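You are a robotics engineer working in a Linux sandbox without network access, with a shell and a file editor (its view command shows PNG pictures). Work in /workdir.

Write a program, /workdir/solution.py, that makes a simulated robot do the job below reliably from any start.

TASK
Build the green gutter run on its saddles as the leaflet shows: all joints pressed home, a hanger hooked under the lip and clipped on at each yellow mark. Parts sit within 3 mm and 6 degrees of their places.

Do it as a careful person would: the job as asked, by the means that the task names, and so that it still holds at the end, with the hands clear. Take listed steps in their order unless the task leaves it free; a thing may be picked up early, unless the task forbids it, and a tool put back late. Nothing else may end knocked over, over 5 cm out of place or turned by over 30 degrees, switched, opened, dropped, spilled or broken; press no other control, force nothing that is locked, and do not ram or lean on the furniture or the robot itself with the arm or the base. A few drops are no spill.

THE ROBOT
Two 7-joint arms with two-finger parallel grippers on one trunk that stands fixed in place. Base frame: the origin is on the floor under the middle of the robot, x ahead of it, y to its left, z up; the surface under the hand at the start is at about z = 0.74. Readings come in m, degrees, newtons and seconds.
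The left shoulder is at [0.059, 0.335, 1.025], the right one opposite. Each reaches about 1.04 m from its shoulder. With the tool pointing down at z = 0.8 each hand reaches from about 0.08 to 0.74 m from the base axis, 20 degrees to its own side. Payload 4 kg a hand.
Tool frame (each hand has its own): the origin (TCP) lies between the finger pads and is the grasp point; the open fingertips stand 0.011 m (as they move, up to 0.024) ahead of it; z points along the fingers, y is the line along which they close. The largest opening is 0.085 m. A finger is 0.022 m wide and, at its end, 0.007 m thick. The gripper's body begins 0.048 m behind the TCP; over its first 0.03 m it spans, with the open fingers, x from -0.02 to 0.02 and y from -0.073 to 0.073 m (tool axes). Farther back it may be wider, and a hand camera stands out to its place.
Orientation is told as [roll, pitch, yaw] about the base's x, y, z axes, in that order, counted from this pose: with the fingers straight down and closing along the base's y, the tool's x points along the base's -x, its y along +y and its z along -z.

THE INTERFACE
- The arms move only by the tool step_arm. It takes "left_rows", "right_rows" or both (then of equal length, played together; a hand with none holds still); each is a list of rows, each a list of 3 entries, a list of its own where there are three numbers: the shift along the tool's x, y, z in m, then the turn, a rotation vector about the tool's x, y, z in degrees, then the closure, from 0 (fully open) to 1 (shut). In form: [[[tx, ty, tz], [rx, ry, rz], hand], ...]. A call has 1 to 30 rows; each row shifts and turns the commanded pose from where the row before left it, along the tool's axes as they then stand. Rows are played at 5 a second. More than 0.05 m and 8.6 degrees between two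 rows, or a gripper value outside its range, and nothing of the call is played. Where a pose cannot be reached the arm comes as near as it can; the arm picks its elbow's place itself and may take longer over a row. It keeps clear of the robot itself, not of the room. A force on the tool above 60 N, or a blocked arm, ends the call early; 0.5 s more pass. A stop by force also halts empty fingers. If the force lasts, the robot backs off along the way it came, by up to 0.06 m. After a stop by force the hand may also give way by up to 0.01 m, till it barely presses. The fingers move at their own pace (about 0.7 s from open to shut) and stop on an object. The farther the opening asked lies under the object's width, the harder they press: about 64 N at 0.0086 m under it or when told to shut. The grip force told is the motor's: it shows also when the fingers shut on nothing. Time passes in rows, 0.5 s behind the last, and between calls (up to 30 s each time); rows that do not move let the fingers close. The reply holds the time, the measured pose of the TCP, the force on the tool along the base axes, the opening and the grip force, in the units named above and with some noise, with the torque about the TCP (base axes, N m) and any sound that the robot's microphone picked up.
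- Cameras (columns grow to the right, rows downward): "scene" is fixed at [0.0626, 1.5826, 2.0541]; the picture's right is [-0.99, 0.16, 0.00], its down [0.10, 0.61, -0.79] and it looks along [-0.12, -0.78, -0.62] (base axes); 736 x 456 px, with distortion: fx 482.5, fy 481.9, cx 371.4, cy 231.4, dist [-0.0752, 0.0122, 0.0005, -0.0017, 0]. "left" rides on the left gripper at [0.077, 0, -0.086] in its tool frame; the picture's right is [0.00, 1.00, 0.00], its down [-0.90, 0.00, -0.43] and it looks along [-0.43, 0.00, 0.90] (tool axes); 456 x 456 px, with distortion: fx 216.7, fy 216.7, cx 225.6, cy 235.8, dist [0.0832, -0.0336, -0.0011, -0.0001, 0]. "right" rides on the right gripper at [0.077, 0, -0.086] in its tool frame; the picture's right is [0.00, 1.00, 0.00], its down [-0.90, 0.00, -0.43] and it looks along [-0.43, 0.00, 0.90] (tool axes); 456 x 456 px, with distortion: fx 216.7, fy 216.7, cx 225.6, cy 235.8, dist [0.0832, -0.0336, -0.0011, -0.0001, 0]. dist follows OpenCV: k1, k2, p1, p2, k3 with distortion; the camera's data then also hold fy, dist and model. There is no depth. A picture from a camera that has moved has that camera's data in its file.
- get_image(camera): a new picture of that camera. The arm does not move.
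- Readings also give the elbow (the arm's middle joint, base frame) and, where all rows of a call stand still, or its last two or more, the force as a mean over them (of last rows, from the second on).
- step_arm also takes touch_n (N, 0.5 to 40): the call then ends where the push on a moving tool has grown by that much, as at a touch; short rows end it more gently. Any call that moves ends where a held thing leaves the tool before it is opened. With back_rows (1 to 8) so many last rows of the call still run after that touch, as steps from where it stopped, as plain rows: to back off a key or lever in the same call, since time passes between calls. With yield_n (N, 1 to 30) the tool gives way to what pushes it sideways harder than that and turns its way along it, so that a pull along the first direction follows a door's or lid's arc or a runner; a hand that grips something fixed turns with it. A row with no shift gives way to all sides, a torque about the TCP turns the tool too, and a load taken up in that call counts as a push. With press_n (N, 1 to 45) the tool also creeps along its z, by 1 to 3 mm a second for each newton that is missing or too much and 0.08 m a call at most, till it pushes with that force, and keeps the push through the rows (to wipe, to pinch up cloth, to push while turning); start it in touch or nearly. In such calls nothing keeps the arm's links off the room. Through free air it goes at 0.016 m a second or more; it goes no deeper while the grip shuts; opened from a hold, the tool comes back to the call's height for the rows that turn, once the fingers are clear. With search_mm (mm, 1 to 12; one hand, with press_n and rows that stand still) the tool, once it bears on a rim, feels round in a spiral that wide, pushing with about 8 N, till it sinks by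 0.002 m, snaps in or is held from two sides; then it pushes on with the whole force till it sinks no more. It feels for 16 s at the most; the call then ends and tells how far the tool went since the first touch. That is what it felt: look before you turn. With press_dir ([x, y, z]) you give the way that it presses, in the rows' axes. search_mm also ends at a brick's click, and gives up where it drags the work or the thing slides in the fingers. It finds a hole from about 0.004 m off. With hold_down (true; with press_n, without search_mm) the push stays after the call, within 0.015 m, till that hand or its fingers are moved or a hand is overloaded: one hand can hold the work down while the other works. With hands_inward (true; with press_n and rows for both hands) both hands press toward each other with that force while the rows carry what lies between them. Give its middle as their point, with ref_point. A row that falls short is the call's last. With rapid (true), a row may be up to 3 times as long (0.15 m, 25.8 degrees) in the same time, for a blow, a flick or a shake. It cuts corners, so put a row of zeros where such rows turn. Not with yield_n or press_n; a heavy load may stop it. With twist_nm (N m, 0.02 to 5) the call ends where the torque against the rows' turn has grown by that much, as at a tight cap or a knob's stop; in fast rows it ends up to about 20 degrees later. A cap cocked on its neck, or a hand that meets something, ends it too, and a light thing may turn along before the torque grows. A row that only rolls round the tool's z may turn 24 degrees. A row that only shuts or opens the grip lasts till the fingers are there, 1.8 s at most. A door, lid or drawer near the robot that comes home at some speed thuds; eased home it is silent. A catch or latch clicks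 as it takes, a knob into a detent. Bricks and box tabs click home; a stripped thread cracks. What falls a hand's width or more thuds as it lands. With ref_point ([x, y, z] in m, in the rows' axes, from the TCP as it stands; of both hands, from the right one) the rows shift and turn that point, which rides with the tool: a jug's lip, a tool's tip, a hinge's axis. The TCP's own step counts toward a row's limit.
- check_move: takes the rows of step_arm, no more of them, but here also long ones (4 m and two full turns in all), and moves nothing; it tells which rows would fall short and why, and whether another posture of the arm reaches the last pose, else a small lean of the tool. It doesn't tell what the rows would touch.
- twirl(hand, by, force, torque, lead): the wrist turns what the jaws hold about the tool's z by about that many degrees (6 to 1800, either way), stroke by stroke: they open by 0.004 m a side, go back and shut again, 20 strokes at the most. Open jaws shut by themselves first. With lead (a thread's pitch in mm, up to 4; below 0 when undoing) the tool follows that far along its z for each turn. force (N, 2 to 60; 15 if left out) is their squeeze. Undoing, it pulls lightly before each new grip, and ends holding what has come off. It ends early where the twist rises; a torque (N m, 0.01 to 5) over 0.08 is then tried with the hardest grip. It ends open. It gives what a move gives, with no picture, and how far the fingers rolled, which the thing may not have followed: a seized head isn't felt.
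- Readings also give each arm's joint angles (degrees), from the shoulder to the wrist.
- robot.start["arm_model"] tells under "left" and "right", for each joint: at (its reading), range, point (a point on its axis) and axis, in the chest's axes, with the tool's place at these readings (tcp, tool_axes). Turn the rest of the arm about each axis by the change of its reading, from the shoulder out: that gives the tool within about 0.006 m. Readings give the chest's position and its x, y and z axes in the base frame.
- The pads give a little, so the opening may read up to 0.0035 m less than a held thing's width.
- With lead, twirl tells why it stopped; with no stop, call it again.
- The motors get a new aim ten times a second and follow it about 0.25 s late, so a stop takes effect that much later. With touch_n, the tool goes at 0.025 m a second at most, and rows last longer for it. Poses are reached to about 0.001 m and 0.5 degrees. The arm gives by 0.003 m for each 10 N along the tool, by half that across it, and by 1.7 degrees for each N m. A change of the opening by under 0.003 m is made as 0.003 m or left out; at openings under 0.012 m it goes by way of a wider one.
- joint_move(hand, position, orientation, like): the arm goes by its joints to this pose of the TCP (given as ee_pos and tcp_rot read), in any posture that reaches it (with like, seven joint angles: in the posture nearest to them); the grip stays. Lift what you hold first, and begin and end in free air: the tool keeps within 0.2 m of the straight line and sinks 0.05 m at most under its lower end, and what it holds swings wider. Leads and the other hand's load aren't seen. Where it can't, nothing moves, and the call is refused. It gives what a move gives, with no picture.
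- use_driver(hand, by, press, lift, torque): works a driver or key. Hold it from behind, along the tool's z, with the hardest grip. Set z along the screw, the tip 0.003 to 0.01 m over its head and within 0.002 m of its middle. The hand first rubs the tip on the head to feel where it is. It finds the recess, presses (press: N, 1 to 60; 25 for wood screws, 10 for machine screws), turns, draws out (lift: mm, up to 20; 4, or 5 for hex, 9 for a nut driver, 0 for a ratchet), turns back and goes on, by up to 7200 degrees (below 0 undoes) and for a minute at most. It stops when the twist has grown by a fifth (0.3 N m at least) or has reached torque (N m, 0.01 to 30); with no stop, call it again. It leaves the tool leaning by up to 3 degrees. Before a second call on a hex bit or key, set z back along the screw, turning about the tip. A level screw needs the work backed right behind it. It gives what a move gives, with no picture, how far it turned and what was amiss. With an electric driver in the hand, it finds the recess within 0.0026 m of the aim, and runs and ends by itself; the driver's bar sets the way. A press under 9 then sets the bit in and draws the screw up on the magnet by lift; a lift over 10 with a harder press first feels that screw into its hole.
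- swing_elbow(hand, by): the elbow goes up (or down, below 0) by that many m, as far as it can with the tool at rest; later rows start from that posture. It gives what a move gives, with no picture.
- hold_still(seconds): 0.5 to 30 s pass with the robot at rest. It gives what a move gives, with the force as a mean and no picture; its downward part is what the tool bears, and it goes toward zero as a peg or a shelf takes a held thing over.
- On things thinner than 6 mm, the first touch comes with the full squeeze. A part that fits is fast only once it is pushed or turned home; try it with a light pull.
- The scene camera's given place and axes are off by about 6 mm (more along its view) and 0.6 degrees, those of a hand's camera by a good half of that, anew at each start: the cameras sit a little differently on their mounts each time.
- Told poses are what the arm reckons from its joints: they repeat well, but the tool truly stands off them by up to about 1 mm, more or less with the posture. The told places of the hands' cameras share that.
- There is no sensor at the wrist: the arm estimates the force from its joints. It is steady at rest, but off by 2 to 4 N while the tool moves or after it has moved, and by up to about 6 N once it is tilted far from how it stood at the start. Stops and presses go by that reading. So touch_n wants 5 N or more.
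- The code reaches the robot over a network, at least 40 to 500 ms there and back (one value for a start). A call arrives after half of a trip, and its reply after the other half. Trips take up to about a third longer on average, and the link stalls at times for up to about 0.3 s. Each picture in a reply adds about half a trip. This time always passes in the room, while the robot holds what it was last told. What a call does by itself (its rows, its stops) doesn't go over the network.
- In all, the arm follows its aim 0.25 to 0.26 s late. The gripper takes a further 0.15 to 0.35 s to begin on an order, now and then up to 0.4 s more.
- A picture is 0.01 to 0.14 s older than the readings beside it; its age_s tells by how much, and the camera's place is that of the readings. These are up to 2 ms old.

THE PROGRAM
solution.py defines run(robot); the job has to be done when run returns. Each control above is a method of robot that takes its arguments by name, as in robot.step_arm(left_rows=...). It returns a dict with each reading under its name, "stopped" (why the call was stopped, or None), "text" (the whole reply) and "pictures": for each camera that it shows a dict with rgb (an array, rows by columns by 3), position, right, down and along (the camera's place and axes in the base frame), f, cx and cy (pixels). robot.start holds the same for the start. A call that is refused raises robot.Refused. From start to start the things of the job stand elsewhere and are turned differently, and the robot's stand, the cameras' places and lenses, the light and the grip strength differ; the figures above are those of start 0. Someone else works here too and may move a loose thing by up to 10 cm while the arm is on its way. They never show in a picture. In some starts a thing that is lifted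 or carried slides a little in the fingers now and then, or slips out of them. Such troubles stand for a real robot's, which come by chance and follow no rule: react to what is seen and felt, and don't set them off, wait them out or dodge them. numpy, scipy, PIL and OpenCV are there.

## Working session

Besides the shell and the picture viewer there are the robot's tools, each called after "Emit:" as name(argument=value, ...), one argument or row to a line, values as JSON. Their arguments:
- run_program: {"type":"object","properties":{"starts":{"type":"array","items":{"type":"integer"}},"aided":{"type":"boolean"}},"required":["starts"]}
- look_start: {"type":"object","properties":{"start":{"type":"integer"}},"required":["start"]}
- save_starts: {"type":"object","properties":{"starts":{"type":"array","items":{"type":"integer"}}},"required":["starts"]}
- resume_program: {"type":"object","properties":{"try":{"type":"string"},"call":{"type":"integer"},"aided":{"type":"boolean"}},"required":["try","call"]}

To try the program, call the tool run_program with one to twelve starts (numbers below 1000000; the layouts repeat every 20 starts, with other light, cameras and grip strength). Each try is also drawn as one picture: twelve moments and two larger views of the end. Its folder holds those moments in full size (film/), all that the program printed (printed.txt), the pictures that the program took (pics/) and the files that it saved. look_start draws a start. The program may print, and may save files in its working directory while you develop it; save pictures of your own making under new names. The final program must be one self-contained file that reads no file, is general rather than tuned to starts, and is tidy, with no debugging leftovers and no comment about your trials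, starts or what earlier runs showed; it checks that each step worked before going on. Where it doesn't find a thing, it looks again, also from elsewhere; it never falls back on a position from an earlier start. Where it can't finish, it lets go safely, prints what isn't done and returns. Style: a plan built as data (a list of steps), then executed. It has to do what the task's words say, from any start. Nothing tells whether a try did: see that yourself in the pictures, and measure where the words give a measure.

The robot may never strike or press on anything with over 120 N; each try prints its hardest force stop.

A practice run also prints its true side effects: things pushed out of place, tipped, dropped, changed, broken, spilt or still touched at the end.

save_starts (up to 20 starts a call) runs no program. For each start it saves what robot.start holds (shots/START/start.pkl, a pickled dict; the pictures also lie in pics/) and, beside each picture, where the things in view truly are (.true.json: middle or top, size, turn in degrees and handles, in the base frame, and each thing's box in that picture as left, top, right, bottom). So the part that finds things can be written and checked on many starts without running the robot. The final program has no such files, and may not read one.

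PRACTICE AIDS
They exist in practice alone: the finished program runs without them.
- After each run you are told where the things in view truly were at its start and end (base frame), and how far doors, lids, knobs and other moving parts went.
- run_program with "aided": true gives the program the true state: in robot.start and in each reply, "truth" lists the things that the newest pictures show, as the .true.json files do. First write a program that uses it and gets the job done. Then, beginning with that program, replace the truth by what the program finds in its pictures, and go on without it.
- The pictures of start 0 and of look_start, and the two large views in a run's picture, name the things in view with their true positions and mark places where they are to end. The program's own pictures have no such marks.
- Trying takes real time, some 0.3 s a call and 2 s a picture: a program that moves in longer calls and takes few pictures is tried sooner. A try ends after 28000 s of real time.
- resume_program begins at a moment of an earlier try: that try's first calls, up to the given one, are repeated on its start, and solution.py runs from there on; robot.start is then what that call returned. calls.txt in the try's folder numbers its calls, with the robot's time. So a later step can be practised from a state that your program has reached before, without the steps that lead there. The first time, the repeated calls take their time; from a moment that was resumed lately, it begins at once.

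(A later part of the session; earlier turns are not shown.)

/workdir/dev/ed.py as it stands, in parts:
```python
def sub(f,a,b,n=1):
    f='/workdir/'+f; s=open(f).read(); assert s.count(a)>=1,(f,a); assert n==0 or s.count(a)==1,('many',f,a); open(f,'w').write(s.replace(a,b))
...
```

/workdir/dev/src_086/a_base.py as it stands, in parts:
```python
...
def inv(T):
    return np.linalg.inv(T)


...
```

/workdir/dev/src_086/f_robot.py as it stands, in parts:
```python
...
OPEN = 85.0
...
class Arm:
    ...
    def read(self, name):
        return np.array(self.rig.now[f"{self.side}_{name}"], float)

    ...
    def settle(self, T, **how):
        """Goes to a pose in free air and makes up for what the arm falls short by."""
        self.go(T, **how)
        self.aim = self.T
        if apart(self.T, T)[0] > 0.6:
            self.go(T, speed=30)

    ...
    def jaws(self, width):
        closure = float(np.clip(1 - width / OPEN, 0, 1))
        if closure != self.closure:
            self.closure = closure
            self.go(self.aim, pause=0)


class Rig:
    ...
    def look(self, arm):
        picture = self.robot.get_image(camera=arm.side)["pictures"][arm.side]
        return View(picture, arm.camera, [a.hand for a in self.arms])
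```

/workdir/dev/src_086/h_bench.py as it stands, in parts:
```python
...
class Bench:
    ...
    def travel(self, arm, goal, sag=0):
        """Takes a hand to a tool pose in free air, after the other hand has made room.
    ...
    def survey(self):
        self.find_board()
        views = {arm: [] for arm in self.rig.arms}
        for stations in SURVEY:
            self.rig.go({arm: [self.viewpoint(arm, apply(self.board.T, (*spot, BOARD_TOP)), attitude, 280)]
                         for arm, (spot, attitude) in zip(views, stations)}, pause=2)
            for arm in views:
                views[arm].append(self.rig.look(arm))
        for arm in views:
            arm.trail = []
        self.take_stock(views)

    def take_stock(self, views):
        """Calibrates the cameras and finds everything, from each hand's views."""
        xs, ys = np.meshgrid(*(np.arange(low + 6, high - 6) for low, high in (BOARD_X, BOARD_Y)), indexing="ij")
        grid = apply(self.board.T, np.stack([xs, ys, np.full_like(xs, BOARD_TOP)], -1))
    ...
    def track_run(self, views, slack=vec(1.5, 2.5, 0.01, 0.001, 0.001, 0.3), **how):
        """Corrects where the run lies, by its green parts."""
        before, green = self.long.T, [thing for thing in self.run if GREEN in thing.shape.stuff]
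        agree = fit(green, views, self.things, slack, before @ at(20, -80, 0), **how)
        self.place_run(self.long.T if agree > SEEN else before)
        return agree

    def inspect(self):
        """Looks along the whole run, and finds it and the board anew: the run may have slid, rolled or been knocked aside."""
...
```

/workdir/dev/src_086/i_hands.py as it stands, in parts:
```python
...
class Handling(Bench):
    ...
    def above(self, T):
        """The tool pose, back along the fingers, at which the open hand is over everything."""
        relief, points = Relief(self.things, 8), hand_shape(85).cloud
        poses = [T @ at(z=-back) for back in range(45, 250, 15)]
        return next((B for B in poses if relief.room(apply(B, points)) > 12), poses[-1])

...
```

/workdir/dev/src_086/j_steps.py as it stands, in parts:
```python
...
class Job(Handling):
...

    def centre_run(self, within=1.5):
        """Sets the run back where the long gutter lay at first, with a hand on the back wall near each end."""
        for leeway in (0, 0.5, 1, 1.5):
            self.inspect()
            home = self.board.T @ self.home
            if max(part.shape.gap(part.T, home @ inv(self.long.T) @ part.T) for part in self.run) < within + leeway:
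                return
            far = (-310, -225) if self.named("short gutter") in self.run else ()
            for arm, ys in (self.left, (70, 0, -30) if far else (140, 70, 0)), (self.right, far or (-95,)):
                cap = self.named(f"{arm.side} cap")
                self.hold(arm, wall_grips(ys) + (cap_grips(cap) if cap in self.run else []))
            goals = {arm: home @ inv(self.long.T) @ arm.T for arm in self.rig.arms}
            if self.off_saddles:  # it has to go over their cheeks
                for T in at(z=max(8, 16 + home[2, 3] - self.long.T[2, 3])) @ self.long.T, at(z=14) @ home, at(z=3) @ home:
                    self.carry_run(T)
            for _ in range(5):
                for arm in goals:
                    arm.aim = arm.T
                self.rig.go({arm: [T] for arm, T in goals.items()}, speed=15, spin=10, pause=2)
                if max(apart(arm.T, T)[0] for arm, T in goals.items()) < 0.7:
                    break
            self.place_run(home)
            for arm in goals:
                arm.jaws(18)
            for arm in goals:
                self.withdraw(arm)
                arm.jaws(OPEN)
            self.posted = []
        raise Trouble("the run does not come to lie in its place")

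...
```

```bash
cd /workdir; cat src/i_hands.py src/e_search.py; cat dev/ed.py dev/sum.sh dev/lg.sh dev/mkres.sh dev/force.py
```

```text
# ---------------------------------------------------------------- taking, carrying and laying down

STEEPEST = 60  # the most that a hand leans to turn a part over


class Handling(Bench):

    @property
    def loose(self):
        return [part for part in self.parts if part not in self.run]

    def fits(self, room, T, grip, closed=None):
        """Whether the hand has room to come in along its fingers to a tool pose, and to shut there."""
        for width, back in (closed or grip.width, 0), *((grip.opening, back) for back in (0, 15, 30, 50, 75, 110, 160)):
            points = apply(T @ at(z=-back), hand_shape(round(width)).cloud)
            if points[:, 2].min() < self.level - 10 or room.touches(points, 2.5 if closed else 3):
                return False
        return apply(inv(self.board.T), points)[:, 0].max() < 200

    def shun(self, T):
        """A cost that keeps a grip that has failed from being tried again at once."""
        return 40 * sum(far < 10 and angle < 20 for far, angle in (apart(T, miss) for miss in self.misses))

    def choose(self, parts, arms, places):
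        """A part, hand and grip with room to take the part and reach to bring it to these places on the run."""
        options = []
        for part in parts:
            for rank, grip in enumerate(part.grips):
                for twin in part.twins(15):
                    T = twin @ grip.tool
                    poses = [T, T @ at(z=-50), *(self.long.T @ place @ grip.tool for place in places)]
                    cost = rank + sum(apart(T, poses[-1])) / 30 + self.shun(T)
                    options += [(cost + max(map(arm.stretch, poses)) / 30, part, twin, arm, grip)
                                for arm in arms if lean_of(T) < 50 and all(map(arm.reaches, poses))]
        rooms = {part: Room(self.without(part)) for part in parts}
        for _, part, twin, arm, grip in sorted(options, key=lambda option: option[0]):
            if self.fits(rooms[part], twin @ grip.tool, grip):
                part.T = twin
                return part, arm, grip
        return None

    def above(self, T):
        """The tool pose, back along the fingers, at which the open hand is over everything."""
        relief, points = Relief(self.things, 8), hand_shape(85).cloud
        poses = [T @ at(z=-back) for back in range(45, 250, 15)]
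        return next((B for B in poses if relief.room(apply(B, points)) > 12), poses[-1])

    def look_again(self, part, arm, grip):
        """Brings the hand over a part for a last look. Returns False if the part is no longer where it was."""
        arm.jaws(OPEN)
        before, views = part.T, []
        normal = part.T[:3, 1] * -np.sign(part.shape.middle[1])
        attitudes = [None, (0, -25, 180)]
        if part.slot is not None and abs(normal[2]) < 0.5:  # from above, a standing cap is seen only edge on
            attitudes = [(lean * normal[1], -lean * normal[0], 180) for lean in (-30, 30)]
        for attitude in attitudes:
            self.travel(arm, self.viewpoint(arm, part.middle, attitude, 190) if attitude else self.above(part.T @ grip.tool))
            views.append(self.rig.look(arm))
            if fit([part], views, self.things, vec(4, 4, 0.1, 0.3, 0.3, 4), reaches=(9, 5, 3, 2)) > SEEN:
                if part.shape.is_round:
                    part.T = spun_like(part.T, before)
                return part.shape.gap(before, part.T) < 5
            part.T = before
        self.misses.append(part.T @ grip.tool)
        part.lose()
        return False

    def pick(self, part, arm, grip):
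        """Grips a part. Returns False if it is no longer where it was."""
        if not self.look_again(part, arm, grip):
            return False
        T = part.T @ grip.tool
        if apart(arm.T, T)[1] > 8 or np.hypot(*(inv(T) @ arm.T)[:2, 3]) > 15:
            self.travel(arm, self.above(T))
        arm.jaws(grip.opening)
        arm.settle(T @ at(z=-42), speed=80)
        self.grasp(part, arm, grip, T, blocked=arm.go(T, touch_n=14, may_stop=True))
        self.lift_off(arm)
        return True

    def grasp(self, part, arm, grip, T, blocked=None):
        """Shuts the fingers on a part, with the tool at this pose, and checks by their opening that they have it."""
        if not blocked:
            arm.jaws(grip.shut)
        if blocked or abs(arm.width - grip.width) > (3.5 if grip.width > 2 else 1.7) or arm.width < 0.8:
            arm.jaws(grip.opening)
            self.misses.append(T)
            part.lose()
            raise Trouble(f"the fingers missed the {part.name}")
        off = unscrew(inv(arm.T) @ T) * (1, 0, 1, 0, 1, 0)  # the pads centre the part and turn it square to them
        arm.load, arm.grip, arm.held, arm.likeness = part, grip, screw(off) @ inv(grip.tool), None
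        part.T, arm.trail = arm.T @ arm.held, []

    def draw_out(self, arm):
        """Slides a part that has just been gripped out from under whatever overhangs it."""
        others = self.without(arm.load) if arm.load.slot is None else self.without(arm.load, self.board)
        room, points = Room(others), apply(arm.T, arm.bulk[::2])

        def scrape(shift):
            aside = np.linspace((0, 0, 7), (*shift, 7), int(np.linalg.norm(shift) / 3) + 2)
            path = np.r_[aside, np.linspace((*shift, 7), (*shift, 140), 45)]
            return np.sum((4 - room.distances(points + path[:, None], 4).min(axis=0)) ** 2) + np.linalg.norm(shift) / 2

        if scrape((0, 0)) > 4:
            x, y = self.long.T[:2, :2].T
            shifts = [far * (np.cos(a) * x + np.sin(a) * y) for far in (0, 8, 20, 36, 45, 80) for a in np.arange(8 if far else 1) * np.pi / 4]
            arm.go(at(z=7) @ arm.aim, at(*min(shifts, key=scrape), 7) @ arm.aim, speed=40)

    def lift_off(self, arm):
        """Notes how a part that has just been gripped looks in the hand: before it can slide, unless it is hidden there."""

        def in_view(lift):
            eye = apply(arm.T, EYE)
            rays = apply(arm.load.T, arm.load.shape.cloud[::5]) - eye
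            return np.mean(cast(eye + (0, 0, lift), rays, self.without(arm.load))[1] < 0.95) < 0.15

        wanted = arm.load.slot is None  # a cap is looked at by the other hand
        if wanted and in_view(0):
            arm.likeness = Likeness(self.rig.look(arm), arm.load)
        self.draw_out(arm)
        if wanted and arm.likeness is None:
            arm.go(at(z=next(filter(in_view, range(0, 120, 10)), 120) + 10) @ arm.aim, speed=100)
            arm.likeness = Likeness(self.rig.look(arm), arm.load)
        arm.trail = []

    def take(self, parts, arms, places):
        """Takes one of these parts so that it can be brought to these places; returns the hand that has it."""
        for _ in range(10):
            for part in parts:
                if part.T is None:
                    self.seek(part)
            choice = self.choose(parts, arms, places)
            if choice is None:
                self.free_up(parts[0])
            elif self.pick(*choice):
                return choice[1]
        raise Trouble(f"the {parts[0].name} cannot be taken")

    def tool_for(self, arm, place):
        """The tool pose that has the held part at this place in the long gutter's frame."""
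        return self.long.T @ place @ inv(arm.held)

    def bring(self, arm, place):
        """Carries the held part to a place by the run, and sets it there by sight."""
        self.travel(arm, self.tool_for(arm, place))
        self.aim_at(arm, place)

    def aim_at(self, arm, place):
        for _ in range(3):
            self.sight(arm)
            off = arm.load.shape.gap(arm.load.T, self.long.T @ place)
            arm.aim = arm.T
            arm.settle(self.tool_for(arm, place), speed=30, spin=10)
            if off < 3:
                break
        arm.tare()

    def let_go(self, arm, opening=None):
        arm.load = None
        arm.jaws(opening or arm.grip.opening)

    # ---- laying down and turning over

    def free_spots(self, part):
        """The roomiest places on the board's front strip."""
        points = np.concatenate([apply(inv(self.board.T) @ thing.T, thing.shape.cloud) for thing in self.without(part)])
        spots = np.array([(x, y) for x in (-165, -150, -180) for y in range(-480, 290, 15)], float)
        room = cKDTree(points[points[:, 2] > BOARD_TOP + 3, :2]).query(spots)[0].clip(None, 90)
        far = np.abs(spots - (-165, apply(inv(self.board.T), part.middle)[1])) @ (0.7, 0.04)
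        chosen = []
        for spot in spots[np.argsort(far - room)]:
            if len(chosen) < 7 and all(np.linalg.norm(spot - other) > 40 for other in chosen):
                chosen.append(spot)
        return chosen

    def restings(self, part, tool):
        """The ways to hold a part so that it falls into one of its rests when let go, each as a cost and an orientation.

        tool is the tool's pose in the part's frame. The orientation is None for a cap's slot."""
        for rank, (rest, basin) in enumerate(part.rests):
            lean, axis = lean_of(rest @ tool), unit(np.cross((0, 0, -1), (rest @ tool)[:3, 2]))
            for tilt in {max(lean - most, 0) for most in (45, STEEPEST)}:
                for heading in (0, 30, -30, 60, -60, 90, -90, 135, -135, 180) if tilt <= basin else ():
                    cost = 150 * rank + 1.5 * tilt + (lean - tilt) / 2 + abs(heading) / 5
                    if part.slot is None or rank:
                        yield cost, turn("z", heading) @ screw(np.r_[0, 0, 0, -np.radians(tilt) * axis]) @ rest
                    elif heading == 0:
                        yield cost, None

    def landing(self, part, arm, grip, orientation, spots, room):
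        """The tool pose with which a hand can lay a part down in this orientation, if there is one."""
        if orientation is None:
            places = [self.board.T @ at(x) @ part.slot for x in (0, -45, 30)]
        else:
            middle, low = apply(orientation, part.shape.middle), apply(orientation, part.shape.cloud)[:, 2].min()
            places = [self.board.T @ at(*(spot - middle[:2]), BOARD_TOP - low) @ orientation for spot in spots]
        for place in places:
            T, points = place @ grip.tool, apply(place, part.shape.cloud[::3])
            if (arm.reaches(T) and arm.reaches(T @ at(z=-70)) and arm.reaches(at(z=60) @ T)
                    and (orientation is None or not room.touches(points + (0, 0, 13), 12)) and self.fits(room, T, grip)):
                return T
        return None

    def set_down(self, arm, T):
        """Lowers the held part till the board bears it, feeling for the gap of a slot, and lets go."""
        part, place = arm.load, T @ arm.held
        standing = part.slot is not None and place[2, 2] > 0.9
        self.travel(arm, at(z=55) @ T, sag=35)
        if standing and arm.grip not in part.grips:
            self.sight_swing(arm)
            T = place @ inv(arm.held)
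            arm.settle(at(z=30) @ T, speed=60)
        arm.go(at(z=-2) @ T, touch_n=7, may_stop=True)
        if standing and arm.T[2, 3] > T[2, 3] + 9:
            arm.feel_for_gap()
        arm.go(arm.T, speed=20)
        self.let_go(arm)
        part.lose()
        self.withdraw(arm, 90)

    def put_down(self, arm):
        """Lays down what a hand holds, as well as its grip allows."""
        part, spots, room = arm.load, self.free_spots(arm.load), Room(self.without(arm.load))
        grip = Grip(inv(arm.held), arm.grip.opening, arm.grip.shut, arm.grip.width)
        as_held = inv(self.board.T) @ pose(rotation=part.T[:3, :3])
        for _, orientation in [*sorted(self.restings(part, grip.tool), key=lambda entry: entry[0]), (0, as_held)]:
            T = self.landing(part, arm, grip, orientation, spots, room)
            if T is not None:
                return self.set_down(arm, T)
        return self.set_down(arm, at(z=-Relief(self.without(part)).room(apply(arm.T, arm.bulk))) @ arm.T)

    def relay(self, part):
        """Takes a part any way it can be taken and lays it down in a better way. Returns False if there is none."""
        room, whole_room, spots = Room(self.without(part)), Room(self.things), self.free_spots(part)
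        options = [(cost + lean_of(T) / 2 + grip.weakness(part.shape) + self.shun(T), twin, grip, orientation)
                   for twin in part.twins(45) for grip in part.pinches for T in [twin @ grip.tool]
                   if lean_of(T) <= STEEPEST and grip.weakness(part.shape) < 90
                   for cost, orientation in self.restings(part, grip.tool)]
        free = {}
        for _, twin, grip, orientation in sorted(options, key=lambda option: option[0]):
            T, key = twin @ grip.tool, (id(twin), grip)
            for arm in sorted(self.rig.arms, key=lambda arm: -arm.sign * T[1, 3]):
                if not (arm.reaches(T) and arm.reaches(T @ at(z=-70))):
                    continue
                if key not in free:
                    free[key] = self.fits(room, T, grip) and self.fits(whole_room, T, grip, grip.width + 8)
                landing = self.landing(part, arm, grip, orientation, spots, room) if free[key] else None
                if landing is not None and arm.can_pass(at(z=120) @ T, T, at(z=60) @ T, at(z=60) @ landing, landing):
                    part.T = twin
                    if self.pick(part, arm, grip):
                        self.set_down(arm, landing @ inv(grip.tool) @ inv(arm.held))
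                    return True
        return False

    def free_up(self, part):
        """Lays a part so that it can be taken, or else moves a neighbour out of the way."""
        room = Room([part])
        near = [other for other in self.loose if other is part or other.T is not None and other.slot is None
                and room.touches(apply(other.T, other.shape.cloud), 70)]
        for other in sorted(near, key=lambda other: np.linalg.norm(other.middle - part.middle)):
            if self.relay(other):
                self.inspect()
                if self.off_saddles:
                    raise Trouble("the run has been pushed off its saddles")
                if other.T is None:
                    self.seek(other)
                return
        raise Trouble(f"there is no way to take the {part.name}")

# ---------------------------------------------------------------- searching

KINDS = ((WIRE,), (GREEN,), (GREY,), (METAL, WIRE, WHITE), (BLACK, HAND))  # stuffs that look alike
KIND = np.array([next((k for k, kind in enumerate(KINDS) if stuff in kind), -1) for stuff in range(len(TONE))])


class Search:
    """A box of cells, each with how much the views agree that it holds each kind of stuff.

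    What the known things hide or account for is left out."""

    def __init__(self, views, known, low, high, cell=3.5):
        self.views, self.known, self.low, self.cell = views, list(known), low, cell
        cells = np.stack(np.meshgrid(*(np.arange(a, b, cell, np.float32) for a, b in zip(low, high)), indexing="ij"), -1)
        total, count = np.zeros((*cells.shape[:3], len(KINDS)), np.float32), np.zeros(cells.shape[:3], np.float32)
        for view in views:
            eye, (rows, columns) = view.T[:3, 3], view.rgb.shape[:2]
            rays = unit(view.rays(np.stack(np.meshgrid(np.arange(1, columns, 3), np.arange(1, rows, 3)), -1)))
            stuff, depth, _ = (a.reshape((rows + 1) // 3, -1) for a in cast(eye, 100 * rays, [*known, *view.near]))
            odds = (1 + np.sum(((view.tones[:, :, None] - TONE) / SPREAD) ** 2, axis=-1) / 5) ** -4 / SPREAD.prod(axis=1)
            like = np.stack([odds[..., kind].sum(axis=-1) / odds.sum(axis=-1) for kind in KINDS], -1)
            like[..., KIND[WIRE]] = (view.mesh / 0.07 - 0.35).clip(0, 1)
            told = cv2.dilate(np.float32(np.dstack([np.isin(stuff, kind) for kind in KINDS])), np.ones((3, 3)))
            like = np.float32(like * (1 - cv2.resize(told, (columns, rows))))
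            for k, slab in enumerate(cells):
                uv = view.pixels(slab)
                seen = view.shows(uv) & (np.linalg.norm(slab - eye, axis=-1) < 6 + sample(100 * depth.clip(0, 20), uv / 3))
                total[k] += seen[..., None] * sample(like, uv)
                count[k] += seen
        mean = np.moveaxis(total, -1, 0) / np.maximum(count, min(len(views), 2))
        field = [level - 0.8 * cv2.GaussianBlur(level, (0, 0), 15 / cell) for level in np.ascontiguousarray(mean ** 1.5)]
        self.field = np.pad(field, ((0, 0), (1, 1), (1, 1), (1, 1)), constant_values=-0.1)

    def guesses(self, shape, level=None, rest=np.eye(4), count=8):
        """The likeliest poses of a shape: in this rest on this level, or with no level, turned any way."""
        rng, field, resting = np.random.default_rng(0), self.field, level is not None
        picked = rng.permutation(len(shape.cloud))[:400]
        cloud = np.float32(shape.cloud[picked] - shape.middle)
        normals, kinds = shape.normals[shape.cloud_face[picked]], KIND[shape.stuff[shape.cloud_face[picked]]]

        def scores(turns, places, n):
            matrices, places = np.float32(turns.as_matrix()), np.float32((places - self.low) / self.cell + 1.5)
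            out = []
            for part in np.array_split(np.arange(len(places)), len(places) // 2000 + 1):
                cells = (matrices[part] @ (cloud[:n].T / self.cell) + places[part, :, None]).astype(int)
                upper = np.where(matrices[part, 2] @ normals[:n].T > 0.2, kinds[:n, 0], kinds[:n, 1])
                index = np.ravel_multi_index((upper, *cells.swapaxes(0, 1)), field.shape, mode="clip")
                out.append(field.take(index).mean(axis=1))
            return np.concatenate(out)

        n = 150000 if resting else 600000
        odds = field[np.bincount(kinds[:, 1]).argmax()].clip(0).ravel().astype(float) ** 2 + 1e-12
        spots = np.column_stack(np.unravel_index(rng.choice(len(odds), n, p=odds / odds.sum()), field.shape[1:]))
        turns = Rot.from_euler("z", rng.uniform(0, 7, (n, 1))) if resting else Rot.from_quat(rng.normal(size=(n, 4)))
        turns = turns * Rot.from_matrix(rest[:3, :3])
        places = self.low + (spots - 1) * self.cell - turns.apply(cloud[rng.integers(len(cloud), size=n)])
        if resting:
            places[:, 2] = level - apply(rest, shape.cloud - shape.middle)[:, 2].min()
        best = np.argsort(-scores(turns, places, 80))[:300]
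        turns, places, parent = turns[best], places[best], np.repeat(np.arange(300), 16)
        for size in (10, 7, 5, 4, 3, 2, 1.5, 1):
            tries = rng.normal(size=(len(parent), 6)) * size * ((1, 1, 0, 0, 0, 0.015) if resting else (1, 1, 1, 0.03, 0.03, 0.03))
            tries[::16] = 0
            turns, places = Rot.from_rotvec(tries[:, 3:]) * turns[parent], places[parent] + tries[:, :3]
            score = scores(turns, places, 400).reshape(300, 16)
            best = score.argmax(axis=1) + 16 * np.arange(300)
            turns, places, score = turns[best], places[best], score.max(axis=1)
        found = []
        for k in np.argsort(-score):
            for spin in (0, 180):
                guess = pose(places[k], turns[k].as_matrix()) @ inv(rest) @ turn("z", spin) @ rest @ at(*-shape.middle)
                if len(found) < count and all(shape.gap(guess, other) > 15 for other in found):
                    found.append(guess)
        return found

    def find(self, things, level=None, hunches=()):
        """Puts the first thing, and the others at the same pose, where they agree best with the views."""
        slack, reaches = (vec(12, 12, 12, 30, 30, 30), (15, 12)) if level is None else (vec(6, 6, 0.1, 0.5, 0.5, 8), ())
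        starts = [[guess] * len(things) for guess in (*hunches, *self.guesses(things[0].shape, level)) if guess is not None]
        return best_fit(things, starts, self.views, self.known, slack, reaches=(*reaches, 9, 5, 3, 2), doubt=6)

    def strike_out(self, thing):
        """Takes a thing that has been found out of the search."""
        self.known.append(thing)
        cells = np.unique(((apply(thing.T, thing.shape.cloud) - self.low) / self.cell + 1.5).astype(int), axis=0)
        for step in np.ndindex(5, 5, 5):
            x, y, z = (cells + step - 2).clip(0, np.array(self.field.shape[1:]) - 1).T
            self.field[:, x, y, z] = self.field[:, x, y, z].clip(None, 0)

def sub(f,a,b,n=1):
    f='/workdir/'+f; s=open(f).read(); assert s.count(a)>=1,(f,a); assert n==0 or s.count(a)==1,('many',f,a); open(f,'w').write(s.replace(a,b))
def between(f,a,z,b):
    "replace from a up to (not including) z"
    f='/workdir/'+f; s=open(f).read(); i=s.index(a); j=s.index(z,i+1) if z else len(s); open(f,'w').write(s[:i]+b+s[j:])
#!/bin/bash
# sum.sh RUN : the steps, troubles and searches of a run
for d in /workdir/runs/$1*; do echo "## $(basename $d)"; awk '/^#/{n=$1} /^(FORCED|!!!|--- (seek|relay|recover|put_down|free_up)|===)|^ +best/{print n, $0}' $d/log.txt | sed -E 's/\[ +/[/g; s/ +/ /g; s/ real [0-9]+//; s/n[0-9]+ \[[^]]*\]//' | grep -v "best.* cap" | cut -c1-${2:-130}; done
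#!/bin/bash
# lg.sh RUN_start from to : compact log by call number
f=$(ls -d /workdir/runs/$1*|head -1)/log.txt
awk -v a=$2 -v b=$3 '/^#/{n=substr($1,2)+0} n>=a&&n<=b' $f | grep -v " look " | sed -E 's/\[ +/[/g; s/ +/ /g; s/ \]/]/g; s/long gutter/run/' | cut -c1-${4:-200}
#!/bin/bash
# mkres.sh RUN_startS STATE [nsteps] [extra.py] : build a solution that resumes at that state
cat > /tmp/res.py <<E
def run(robot):
    pics=robot.start.setdefault('pictures',{})
    for k in ('left','right'):
        if k not in pics: pics[k]=pickle.load(open('/workdir/shots/0/start.pkl','rb'))['pictures'][k]
    job=Job(robot); _load(job,'/workdir/runs/$1/s$(printf %03d $2).pkl'); D.n=$2
    steps=plan()
    steps[0].finished=True
    if len(job.marks)==3: steps[3].finished=True
    todo=[s for s in steps if not s.done(job)][:${3:-20}]
    if 'prepare' in globals(): todo=prepare(job,todo) or todo
    execute(job,todo)
E
[ -n "$4" ] && cat $4 >> /tmp/res.py
cd /workdir; ./build.sh /tmp/res.py

# ---- forced drops: FORCE = {start_key: [(part name, share of the way, tilt about x, tilt about y)]}
class F: todo=None
_travel=Bench.travel
def travel(self,arm,goal,sag=0):
    if F.todo is None: F.todo=list(pick_force(self))
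    hit=next((f for f in F.todo if arm.load and f[0]==arm.load.name and f[1]!='under'),None)
    if hit and not sag:
        F.todo.remove(hit); name,share,tx,ty=hit
        way=self.way(arm,goal); a,b=stance(way[0]),stance(way[-2] if len(way)>1 else way[-1])
        s=a+(b-a)*share; s[3:5]+=(tx,ty); s[2]+=0.6*np.hypot(tx,ty)
        arm.go(way[0],from_stance(s),speed=150); log('FORCED DROP',hit)
        part=arm.load; arm.load=None; arm.jaws(OPEN); arm.load=part; arm.aim,arm.trail=arm.T,[]
        raise arm.lose()
    return _travel(self,arm,goal,sag)
Bench.travel=travel
_slide=Job.slide_on
def slide_on(self,arm,place):
    hit=next((f for f in F.todo or [] if f[0]==arm.load.name and f[1]=='under'),None)
    if hit:
        arm.go(at(z=-9)@arm.aim,at(z=-9)@self.tool_for(arm,place),speed=30)
        F.todo.remove(hit); log('FORCED DROP',hit); part=arm.load; arm.load=None; arm.jaws(18); arm.load=part
        raise arm.lose()
    _slide(self,arm,place)
Job.slide_on=slide_on
```

```bash
cd /workdir; python3 - <<'E'
exec(open('dev/ed.py').read())
sub('src/j_steps.py','''        arm.jaws(OPEN)
        self.travel(arm, self.above(self.long.T @ grip.tool))
        self.track_run([self.rig.look(arm)])
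        arm.jaws(grip.opening)
        arm.settle(''','''        arm.jaws(grip.opening)
        self.travel(arm, self.above(self.long.T @ grip.tool))
        arm.settle(''')
sub('src/h_bench.py','''        self.take_stock(views)

''','''        self.take_stock(views)
        self.inspect()  # the run's place is noted from where it is checked later, so that the views' errors cancel
        self.home = inv(self.board.T) @ self.long.T

''')
sub('src/j_steps.py','def centre_run(self, within=1.5):','def centre_run(self, within=1.2):')
E
./build.sh
```

```text
(no output)
```

Emit:
run_program(
  starts=[333,322,323,324,325,326],
  aided=true,
)

```text
start 333: the program ran to its end; ended at 552 s after 299 calls; force stops 0; side effects: none; picture: runs/088_start333/film.png
truly, at the start (base frame, m): long green gutter middle [0.521, 0.1, 0.833], turned -90.0 degrees; hidden hanger middle [0.357, 0.09, 0.773], turned -90.0 degrees; hidden hanger middle [0.365, 0.031, 0.773], turned -104.0 degrees; hidden hanger middle [0.357, -0.06, 0.773], turned -90.0 degrees; wire leaf strainer middle [0.52, 0.439, 0.789], turned 147.0 degrees; green slip joiner middle [0.357, -0.156, 0.799], turned 0.0 degrees; short green gutter middle [0.357, -0.33, 0.797], turned 0.0 degrees; green left-hand end cap middle [0.522, 0.367, 0.8], turned -180.0 degrees; green right-hand end cap middle [0.522, -0.365, 0.8], turned 0.0 degrees; drop outlet middle [0.393, 0.153, 0.768], turned -84.0 degrees; gutter kit board middle [0.45, 0.0, 0.768], turned -90.0 degrees; clip middle [0.42, 0.09, 0.774], turned to -6.0 degrees (shut -6.0, open 25.0)
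truly, at the end (base frame, m): long green gutter middle [0.523, 0.102, 0.833], turned -90.0 degrees; hidden hanger middle [0.526, 0.217, 0.87], turned -90.0 degrees; hidden hanger middle [0.525, 0.026, 0.871], turned -90.0 degrees; hidden hanger middle [0.525, -0.162, 0.87], turned -90.0 degrees; wire leaf strainer middle [0.525, 0.16, 0.818], turned 175.0 degrees; green slip joiner middle [0.522, -0.059, 0.831], turned 0.0 degrees; short green gutter middle [0.522, -0.155, 0.833], turned 0.0 degrees; green left-hand end cap middle [0.522, 0.367, 0.8], turned 180.0 degrees; green right-hand end cap middle [0.522, -0.366, 0.8], turned 0.0 degrees; drop outlet middle [0.544, 0.122, 0.777], turned -90.0 degrees; clip middle [0.589, -0.162, 0.87], turned to -1.4 degrees (shut -6.0, open 25.0); clip middle [0.589, 0.026, 0.872], turned to -3.9 degrees (shut -6.0, open 25.0); gutter kit board middle [0.45, 0.0, 0.768], turned -90.0 degrees; orange crew t-shirt middle [0.783, -0.303, 0.784], its own corners (two of the hem, then the upper outer ends) [[0.877, -0.295, 0.743], [0.773, -0.322, 0.742], [0.864, -0.174, 0.752], [0.852, -0.362, 0.741]], the middle of its top edge [0.673, -0.271, 0.744], 12% lying open; gutter leaflet middle [0.849, 0.138, 0.873], turned -105.0 degrees
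truly, parts that move: clip turns from -6 (shut) to 25 (open) degrees: -6 at the start, -6 to 2.4 on the way, -3.9 at the end; clip turns from -6 (shut) to 25 (open) degrees: -6 at the start, -6 to -6 on the way, -6 at the end; clip turns from -6 (shut) to 25 (open) degrees: -6 at the start, -6 to -6 on the way, -6 at the end; clip turns from -6 (shut) to 25 (open) degrees: -6 at the start, -6 to -6 on the way, -6 at the end; clip turns from -6 (shut) to 25 (open) degrees: -6 at the start, -6 to -6 on the way, -6 at the end; clip turns from -6 (shut) to 25 (open) degrees: -6 at the start, -6 to -6 on the way, -6 at the end; clip turns from -6 (shut) to 25 (open) degrees: -1.2 at the start, -1.2 to -1.2 on the way, -1.2 at the end; clip turns from -6 (shut) to 25 (open) degrees: -6 at the start, -6 to -6 on the way, -6 at the end
set the strainer into the outlet: the strainer has slipped out of the hand
set the strainer into the outlet: there is no way to take the strainer
set the strainer into the outlet: there is no way to take the strainer
set the strainer into the outlet: there is no way to take the strainer
set the strainer into the outlet: there is no way to take the strainer
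not done: set the strainer into the outlet; press on the left cap; press on the right cap; set the run in its place on the saddles

start 322: the program ran to its end; ended at 797 s after 392 calls; force stops 0; side effects: none; picture: runs/088_start322/film.png
truly, at the start (base frame, m): long green gutter middle [0.67, 0.05, 0.833], turned -90.0 degrees; hidden hanger middle [0.507, 0.04, 0.773], turned -90.0 degrees; hidden hanger middle [0.507, -0.035, 0.773], turned -90.0 degrees; hidden hanger middle [0.507, -0.11, 0.773], turned -90.0 degrees; wire leaf strainer middle [0.482, 0.338, 0.789], turned -93.0 degrees; green slip joiner middle [0.507, -0.206, 0.799], turned 0.0 degrees; short green gutter middle [0.507, -0.38, 0.797], turned 0.0 degrees; green left-hand end cap middle [0.672, 0.318, 0.8], turned -180.0 degrees; green right-hand end cap middle [0.672, -0.415, 0.8], turned 0.0 degrees; drop outlet middle [0.58, 0.152, 0.768], turned 6.0 degrees; gutter kit board middle [0.6, -0.05, 0.768], turned -90.0 degrees
truly, at the end (base frame, m): long green gutter middle [0.671, 0.05, 0.833], turned -90.0 degrees; hidden hanger middle [0.674, 0.164, 0.871], turned -90.0 degrees; hidden hanger middle [0.674, -0.023, 0.871], turned -90.0 degrees; hidden hanger middle [0.673, -0.216, 0.87], turned -90.0 degrees; wire leaf strainer middle [0.693, 0.071, 0.81], turned -101.0 degrees; green slip joiner middle [0.671, -0.111, 0.831], turned 0.0 degrees; short green gutter middle [0.671, -0.207, 0.833], turned 0.0 degrees; green left-hand end cap middle [0.671, 0.206, 0.831], turned 180.0 degrees; green right-hand end cap middle [0.671, -0.297, 0.831], turned 0.0 degrees; drop outlet middle [0.692, 0.07, 0.777], turned 3.0 degrees; clip middle [0.737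, 0.164, 0.872], turned to -3.9 degrees (shut -6.0, open 25.0); clip middle [0.737, -0.216, 0.871], turned to -1.6 degrees (shut -6.0, open 25.0); clip middle [0.737, -0.023, 0.872], turned to -3.9 degrees (shut -6.0, open 25.0); gutter kit board middle [0.6, -0.05, 0.768], turned -90.0 degrees; orange crew t-shirt middle [0.933, -0.352, 0.784], its own corners (two of the hem, then the upper outer ends) [[1.027, -0.344, 0.743], [0.923, -0.371, 0.742], [1.014, -0.223, 0.752], [1.002, -0.412, 0.741]], the middle of its top edge [0.823, -0.32, 0.744], 12% lying open; gutter leaflet middle [1.001, 0.057, 0.873], turned -111.0 degrees
truly, parts that move: clip turns from -6 (shut) to 25 (open) degrees: -6 at the start, -6 to -6 on the way, -6 at the end; clip turns from -6 (shut) to 25 (open) degrees: -6 at the start, -6 to -6 on the way, -6 at the end; clip turns from -6 (shut) to 25 (open) degrees: -6 at the start, -6 to -6 on the way, -6 at the end; clip turns from -6 (shut) to 25 (open) degrees: -6 at the start, -6 to -1.5 on the way, -1.6 at the end; clip turns from -6 (shut) to 25 (open) degrees: -6 at the start, -6 to -6 on the way, -6 at the end; clip turns from -6 (shut) to 25 (open) degrees: -6 at the start, -6 to -6 on the way, -6 at the end; clip turns from -6 (shut) to 25 (open) degrees: -6 at the start, -6 to -6 on the way, -6 at the end; clip turns from -6 (shut) to 25 (open) degrees: -6 at the start, -6 to -6 on the way, -6 at the end
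the gutter run is built

start 323: the program ran to its end; ended at 917 s after 494 calls; force stops 0; side effects: none; picture: runs/088_start323/film.png
truly, at the start (base frame, m): long green gutter middle [0.62, 0.05, 0.833], turned -90.0 degrees; hidden hanger middle [0.457, 0.04, 0.773], turned -90.0 degrees; hidden hanger middle [0.457, -0.035, 0.773], turned -90.0 degrees; hidden hanger middle [0.457, -0.11, 0.773], turned -90.0 degrees; wire leaf strainer middle [0.598, 0.399, 0.789], turned 30.0 degrees; green slip joiner middle [0.457, -0.206, 0.799], turned 0.0 degrees; short green gutter middle [0.457, -0.38, 0.797], turned 0.0 degrees; green left-hand end cap middle [0.622, 0.318, 0.8], turned -180.0 degrees; green right-hand end cap middle [0.622, -0.415, 0.8], turned 0.0 degrees; drop outlet middle [0.506, 0.128, 0.768], turned 105.0 degrees; gutter kit board middle [0.55, -0.05, 0.768], turned -90.0 degrees
truly, at the end (base frame, m): long green gutter middle [0.62, 0.049, 0.833], turned -90.0 degrees; hidden hanger middle [0.623, 0.163, 0.871], turned -90.0 degrees; hidden hanger middle [0.623, -0.026, 0.871], turned -90.0 degrees; hidden hanger middle [0.623, -0.215, 0.87], turned -90.0 degrees; wire leaf strainer middle [0.642, 0.07, 0.81], turned 32.0 degrees; green slip joiner middle [0.62, -0.112, 0.831], turned 0.0 degrees; short green gutter middle [0.62, -0.208, 0.833], turned 0.0 degrees; green left-hand end cap middle [0.62, 0.204, 0.831], turned -180.0 degrees; green right-hand end cap middle [0.62, -0.299, 0.831], turned 0.0 degrees; drop outlet middle [0.642, 0.069, 0.777], turned 110.0 degrees; clip middle [0.687, 0.163, 0.872], turned to -3.9 degrees (shut -6.0, open 25.0); clip middle [0.687, -0.215, 0.871], turned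 to -1.5 degrees (shut -6.0, open 25.0); clip middle [0.687, -0.026, 0.872], turned to -3.9 degrees (shut -6.0, open 25.0); gutter kit board middle [0.55, -0.05, 0.768], turned -90.0 degrees; gutter leaflet middle [0.894, 0.165, 0.873], turned -97.0 degrees; orange crew t-shirt middle [0.883, -0.352, 0.784], its own corners (two of the hem, then the upper outer ends) [[0.977, -0.344, 0.743], [0.873, -0.371, 0.742], [0.964, -0.223, 0.752], [0.952, -0.412, 0.741]], the middle of its top edge [0.773, -0.32, 0.744], 12% lying open
truly, parts that move: clip turns from -6 (shut) to 25 (open) degrees: -6 at the start, -6 to -6 on the way, -6 at the end; clip turns from -6 (shut) to 25 (open) degrees: -6 at the start, -6 to -6 on the way, -6 at the end; clip turns from -6 (shut) to 25 (open) degrees: -6 at the start, -6 to -6 on the way, -6 at the end; clip turns from -6 (shut) to 25 (open) degrees: -6 at the start, -6 to 2.3 on the way, -1.5 at the end; clip turns from -6 (shut) to 25 (open) degrees: -6 at the start, -6 to -6 on the way, -6 at the end; clip turns from -6 (shut) to 25 (open) degrees: -6 at the start, -6 to -6 on the way, -6 at the end; clip turns from -6 (shut) to 25 (open) degrees: -6 at the start, -6 to -6 on the way, -6 at the end; clip turns from -6 (shut) to 25 (open) degrees: -3.1 at the start, -3.2 to -3.1 on the way, -3.2 at the end
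press the short gutter into the joiner: the short gutter has slipped out of the hand
press the short gutter into the joiner: the short gutter has slipped out of the hand
hook and clip on hanger 3: the hanger is not seen in the hand
the gutter run is built

start 324: the program ran to its end; ended at 892 s after 523 calls; force stops 0; side effects: none; picture: runs/088_start324/film.png
truly, at the start (base frame, m): long green gutter middle [0.62, 0.1, 0.833], turned -90.0 degrees; hidden hanger middle [0.457, 0.09, 0.773], turned -90.0 degrees; hidden hanger middle [0.457, 0.015, 0.773], turned -90.0 degrees; hidden hanger middle [0.457, -0.06, 0.773], turned -90.0 degrees; wire leaf strainer middle [0.628, 0.438, 0.789], turned 115.0 degrees; green slip joiner middle [0.457, -0.156, 0.799], turned 0.0 degrees; short green gutter middle [0.457, -0.33, 0.797], turned 0.0 degrees; green left-hand end cap middle [0.622, 0.368, 0.8], turned -180.0 degrees; green right-hand end cap middle [0.622, -0.365, 0.8], turned 0.0 degrees; drop outlet middle [0.481, 0.173, 0.768], turned 11.0 degrees; gutter kit board middle [0.55, 0.0, 0.768], turned -90.0 degrees
truly, at the end (base frame, m): long green gutter middle [0.621, 0.1, 0.833], turned -90.0 degrees; hidden hanger middle [0.623, 0.215, 0.871], turned -90.0 degrees; hidden hanger middle [0.624, 0.024, 0.871], turned -90.0 degrees; hidden hanger middle [0.625, -0.163, 0.87], turned -90.0 degrees; wire leaf strainer middle [0.643, 0.121, 0.81], turned 146.0 degrees; green slip joiner middle [0.622, -0.061, 0.831], turned 0.0 degrees; short green gutter middle [0.622, -0.157, 0.833], turned 0.0 degrees; green left-hand end cap middle [0.62, 0.255, 0.831], turned -180.0 degrees; green right-hand end cap middle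 [0.622, -0.248, 0.831], turned 0.0 degrees; drop outlet middle [0.643, 0.12, 0.777], turned 11.0 degrees; clip middle [0.687, 0.216, 0.872], turned to -3.9 degrees (shut -6.0, open 25.0); clip middle [0.688, -0.163, 0.871], turned to -1.7 degrees (shut -6.0, open 25.0); clip middle [0.688, 0.024, 0.872], turned to -3.9 degrees (shut -6.0, open 25.0); gutter kit board middle [0.551, 0.0, 0.768], turned -90.0 degrees; orange crew t-shirt middle [0.883, -0.302, 0.784], its own corners (two of the hem, then the upper outer ends) [[0.977, -0.294, 0.743], [0.873, -0.321, 0.742], [0.964, -0.173, 0.752], [0.952, -0.362, 0.741]], the middle of its top edge [0.773, -0.27, 0.744], 12% lying open; gutter leaflet middle [0.949, 0.145, 0.873], turned -107.0 degrees
truly, parts that move: clip turns from -6 (shut) to 25 (open) degrees: -6 at the start, -6 to -6 on the way, -6 at the end; clip turns from -6 (shut) to 25 (open) degrees: -6 at the start, -6 to -6 on the way, -6 at the end; clip turns from -6 (shut) to 25 (open) degrees: -6 at the start, -6 to -6 on the way, -6 at the end; clip turns from -6 (shut) to 25 (open) degrees: -6 at the start, -6 to 2.2 on the way, -1.7 at the end; clip turns from -6 (shut) to 25 (open) degrees: -6 at the start, -6 to -6 on the way, -6 at the end; clip turns from -6 (shut) to 25 (open) degrees: -6 at the start, -6 to -6 on the way, -6 at the end; clip turns from -6 (shut) to 25 (open) degrees: -6 at the start, -6 to -6 on the way, -6 at the end; clip turns from -6 (shut) to 25 (open) degrees: -6 at the start, -6 to -6 on the way, -6 at the end
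press on the right cap: the right cap does not snap
the gutter run is built

start 325: the program ran to its end; ended at 757 s after 368 calls; force stops 0; side effects: none; picture: runs/088_start325/film.png
truly, at the start (base frame, m): long green gutter middle [0.621, 0.15, 0.833], turned -90.0 degrees; hidden hanger middle [0.475, 0.124, 0.773], turned -95.0 degrees; hidden hanger middle [0.457, 0.065, 0.773], turned -90.0 degrees; hidden hanger middle [0.457, -0.01, 0.773], turned -90.0 degrees; wire leaf strainer middle [0.48, 0.457, 0.789], turned 102.0 degrees; green slip joiner middle [0.457, -0.106, 0.799], turned 0.0 degrees; short green gutter middle [0.457, -0.28, 0.797], turned 0.0 degrees; green left-hand end cap middle [0.622, 0.417, 0.8], turned -180.0 degrees; green right-hand end cap middle [0.622, -0.315, 0.8], turned 0.0 degrees; drop outlet middle [0.461, 0.305, 0.768], turned -46.0 degrees; gutter kit board middle [0.55, 0.05, 0.768], turned -90.0 degrees
truly, at the end (base frame, m): long green gutter middle [0.62, 0.15, 0.833], turned -90.0 degrees; hidden hanger middle [0.623, 0.075, 0.871], turned -90.0 degrees; hidden hanger middle [0.623, 0.265, 0.871], turned -90.0 degrees; hidden hanger middle [0.623, -0.114, 0.87], turned -90.0 degrees; wire leaf strainer middle [0.642, 0.169, 0.81], turned 109.0 degrees; green slip joiner middle [0.62, -0.011, 0.831], turned 0.0 degrees; short green gutter middle [0.62, -0.108, 0.833], turned 0.0 degrees; green left-hand end cap middle [0.62, 0.305, 0.831], turned 180.0 degrees; green right-hand end cap middle [0.62, -0.198, 0.831], turned 0.0 degrees; drop outlet middle [0.642, 0.17, 0.777], turned -46.0 degrees; clip middle [0.687, 0.265, 0.872], turned to -3.9 degrees (shut -6.0,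 open 25.0); clip middle [0.687, -0.114, 0.871], turned to -1.6 degrees (shut -6.0, open 25.0); clip middle [0.687, 0.075, 0.872], turned to -3.9 degrees (shut -6.0, open 25.0); gutter kit board middle [0.55, 0.05, 0.768], turned -90.0 degrees; orange crew t-shirt middle [0.883, -0.253, 0.784], its own corners (two of the hem, then the upper outer ends) [[0.977, -0.245, 0.743], [0.873, -0.272, 0.742], [0.964, -0.124, 0.752], [0.952, -0.312, 0.741]], the middle of its top edge [0.773, -0.221, 0.744], 12% lying open; gutter leaflet middle [0.978, 0.19, 0.873], turned -97.0 degrees
truly, parts that move: clip turns from -6 (shut) to 25 (open) degrees: -6 at the start, -6 to -6 on the way, -6 at the end; clip turns from -6 (shut) to 25 (open) degrees: -6 at the start, -6 to -6 on the way, -6 at the end; clip turns from -6 (shut) to 25 (open) degrees: -6 at the start, -6 to -6 on the way, -6 at the end; clip turns from -6 (shut) to 25 (open) degrees: -6 at the start, -6 to 2.5 on the way, -1.6 at the end; clip turns from -6 (shut) to 25 (open) degrees: -6 at the start, -6 to -6 on the way, -6 at the end; clip turns from -6 (shut) to 25 (open) degrees: -1.2 at the start, -1.2 to -1.2 on the way, -1.2 at the end; clip turns from -6 (shut) to 25 (open) degrees: -6 at the start, -6 to -6 on the way, -6 at the end; clip turns from -6 (shut) to 25 (open) degrees: -6 at the start, -6 to -6 on the way, -6 at the end
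the gutter run is built

start 326: the program ran to its end; ended at 715 s after 369 calls; force stops 0; side effects: none; picture: runs/088_start326/film.png
truly, at the start (base frame, m): long green gutter middle [0.571, 0.1, 0.833], turned -90.0 degrees; hidden hanger middle [0.423, 0.09, 0.773], turned -132.0 degrees; hidden hanger middle [0.407, 0.015, 0.773], turned -90.0 degrees; hidden hanger middle [0.407, -0.06, 0.773], turned -90.0 degrees; wire leaf strainer middle [0.334, 0.194, 0.789], turned 83.0 degrees; green slip joiner middle [0.407, -0.156, 0.799], turned 0.0 degrees; short green gutter middle [0.407, -0.33, 0.797], turned 0.0 degrees; green left-hand end cap middle [0.572, 0.367, 0.8], turned -180.0 degrees; green right-hand end cap middle [0.572, -0.365, 0.8], turned 0.0 degrees; drop outlet middle [0.466, 0.181, 0.768], turned 89.0 degrees; gutter kit board middle [0.5, 0.0, 0.768], turned -90.0 degrees; clip middle [0.471, 0.048, 0.774], turned to -6.0 degrees (shut -6.0, open 25.0); orange crew t-shirt middle [0.833, -0.303, 0.784], its own corners (two of the hem, then the upper outer ends) [[0.927, -0.295, 0.743], [0.823, -0.322, 0.742], [0.914, -0.174, 0.752], [0.902, -0.362, 0.741]], the middle of its top edge [0.723, -0.271, 0.744], 12% lying open
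truly, at the end (base frame, m): long green gutter middle [0.571, 0.1, 0.833], turned -90.0 degrees; hidden hanger middle [0.573, 0.214, 0.871], turned -90.0 degrees; hidden hanger middle [0.574, 0.025, 0.871], turned -90.0 degrees; hidden hanger middle [0.574, -0.164, 0.87], turned -90.0 degrees; wire leaf strainer middle [0.592, 0.12, 0.81], turned 83.0 degrees; green slip joiner middle [0.571, -0.061, 0.831], turned 0.0 degrees; short green gutter middle [0.571, -0.158, 0.833], turned 0.0 degrees; green left-hand end cap middle [0.57, 0.255, 0.831], turned -180.0 degrees; green right-hand end cap middle [0.571, -0.248, 0.831], turned 0.0 degrees; drop outlet middle [0.592, 0.12, 0.777], turned 76.0 degrees; clip middle [0.637, 0.214, 0.872], turned to -3.9 degrees (shut -6.0, open 25.0); clip middle [0.638, -0.164, 0.871], turned to -1.5 degrees (shut -6.0, open 25.0); clip middle [0.637, 0.025, 0.872], turned to -3.9 degrees (shut -6.0, open 25.0); gutter kit board middle [0.5, 0.0, 0.768], turned -90.0 degrees; gutter leaflet middle [0.834, 0.168, 0.873], turned -80.0 degrees; orange crew t-shirt middle [0.833, -0.303, 0.784], its own corners (two of the hem, then the upper outer ends) [[0.927, -0.295, 0.743], [0.823, -0.322, 0.742], [0.914, -0.174, 0.752], [0.902, -0.362, 0.741]], the middle of its top edge [0.723, -0.271, 0.744], 12% lying open
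truly, parts that move: clip turns from -6 (shut) to 25 (open) degrees: -6 at the start, -6 to 2.1 on the way, -1.5 at the end; clip turns from -6 (shut) to 25 (open) degrees: -6 at the start, -6 to -6 on the way, -6 at the end; clip turns from -6 (shut) to 25 (open) degrees: -6 at the start, -6 to -6 on the way, -6 at the end; clip turns from -6 (shut) to 25 (open) degrees: -6 at the start, -6 to -6 on the way, -6 at the end; clip turns from -6 (shut) to 25 (open) degrees: -6 at the start, -6 to -6 on the way, -6 at the end; clip turns from -6 (shut) to 25 (open) degrees: -1.2 at the start, -1.2 to -1.2 on the way, -1.2 at the end; clip turns from -6 (shut) to 25 (open) degrees: -6 at the start, -6 to -6 on the way, -6 at the end; clip turns from -6 (shut) to 25 (open) degrees: -6 at the start, -6 to -6 on the way, -6 at the end
the gutter run is built
```

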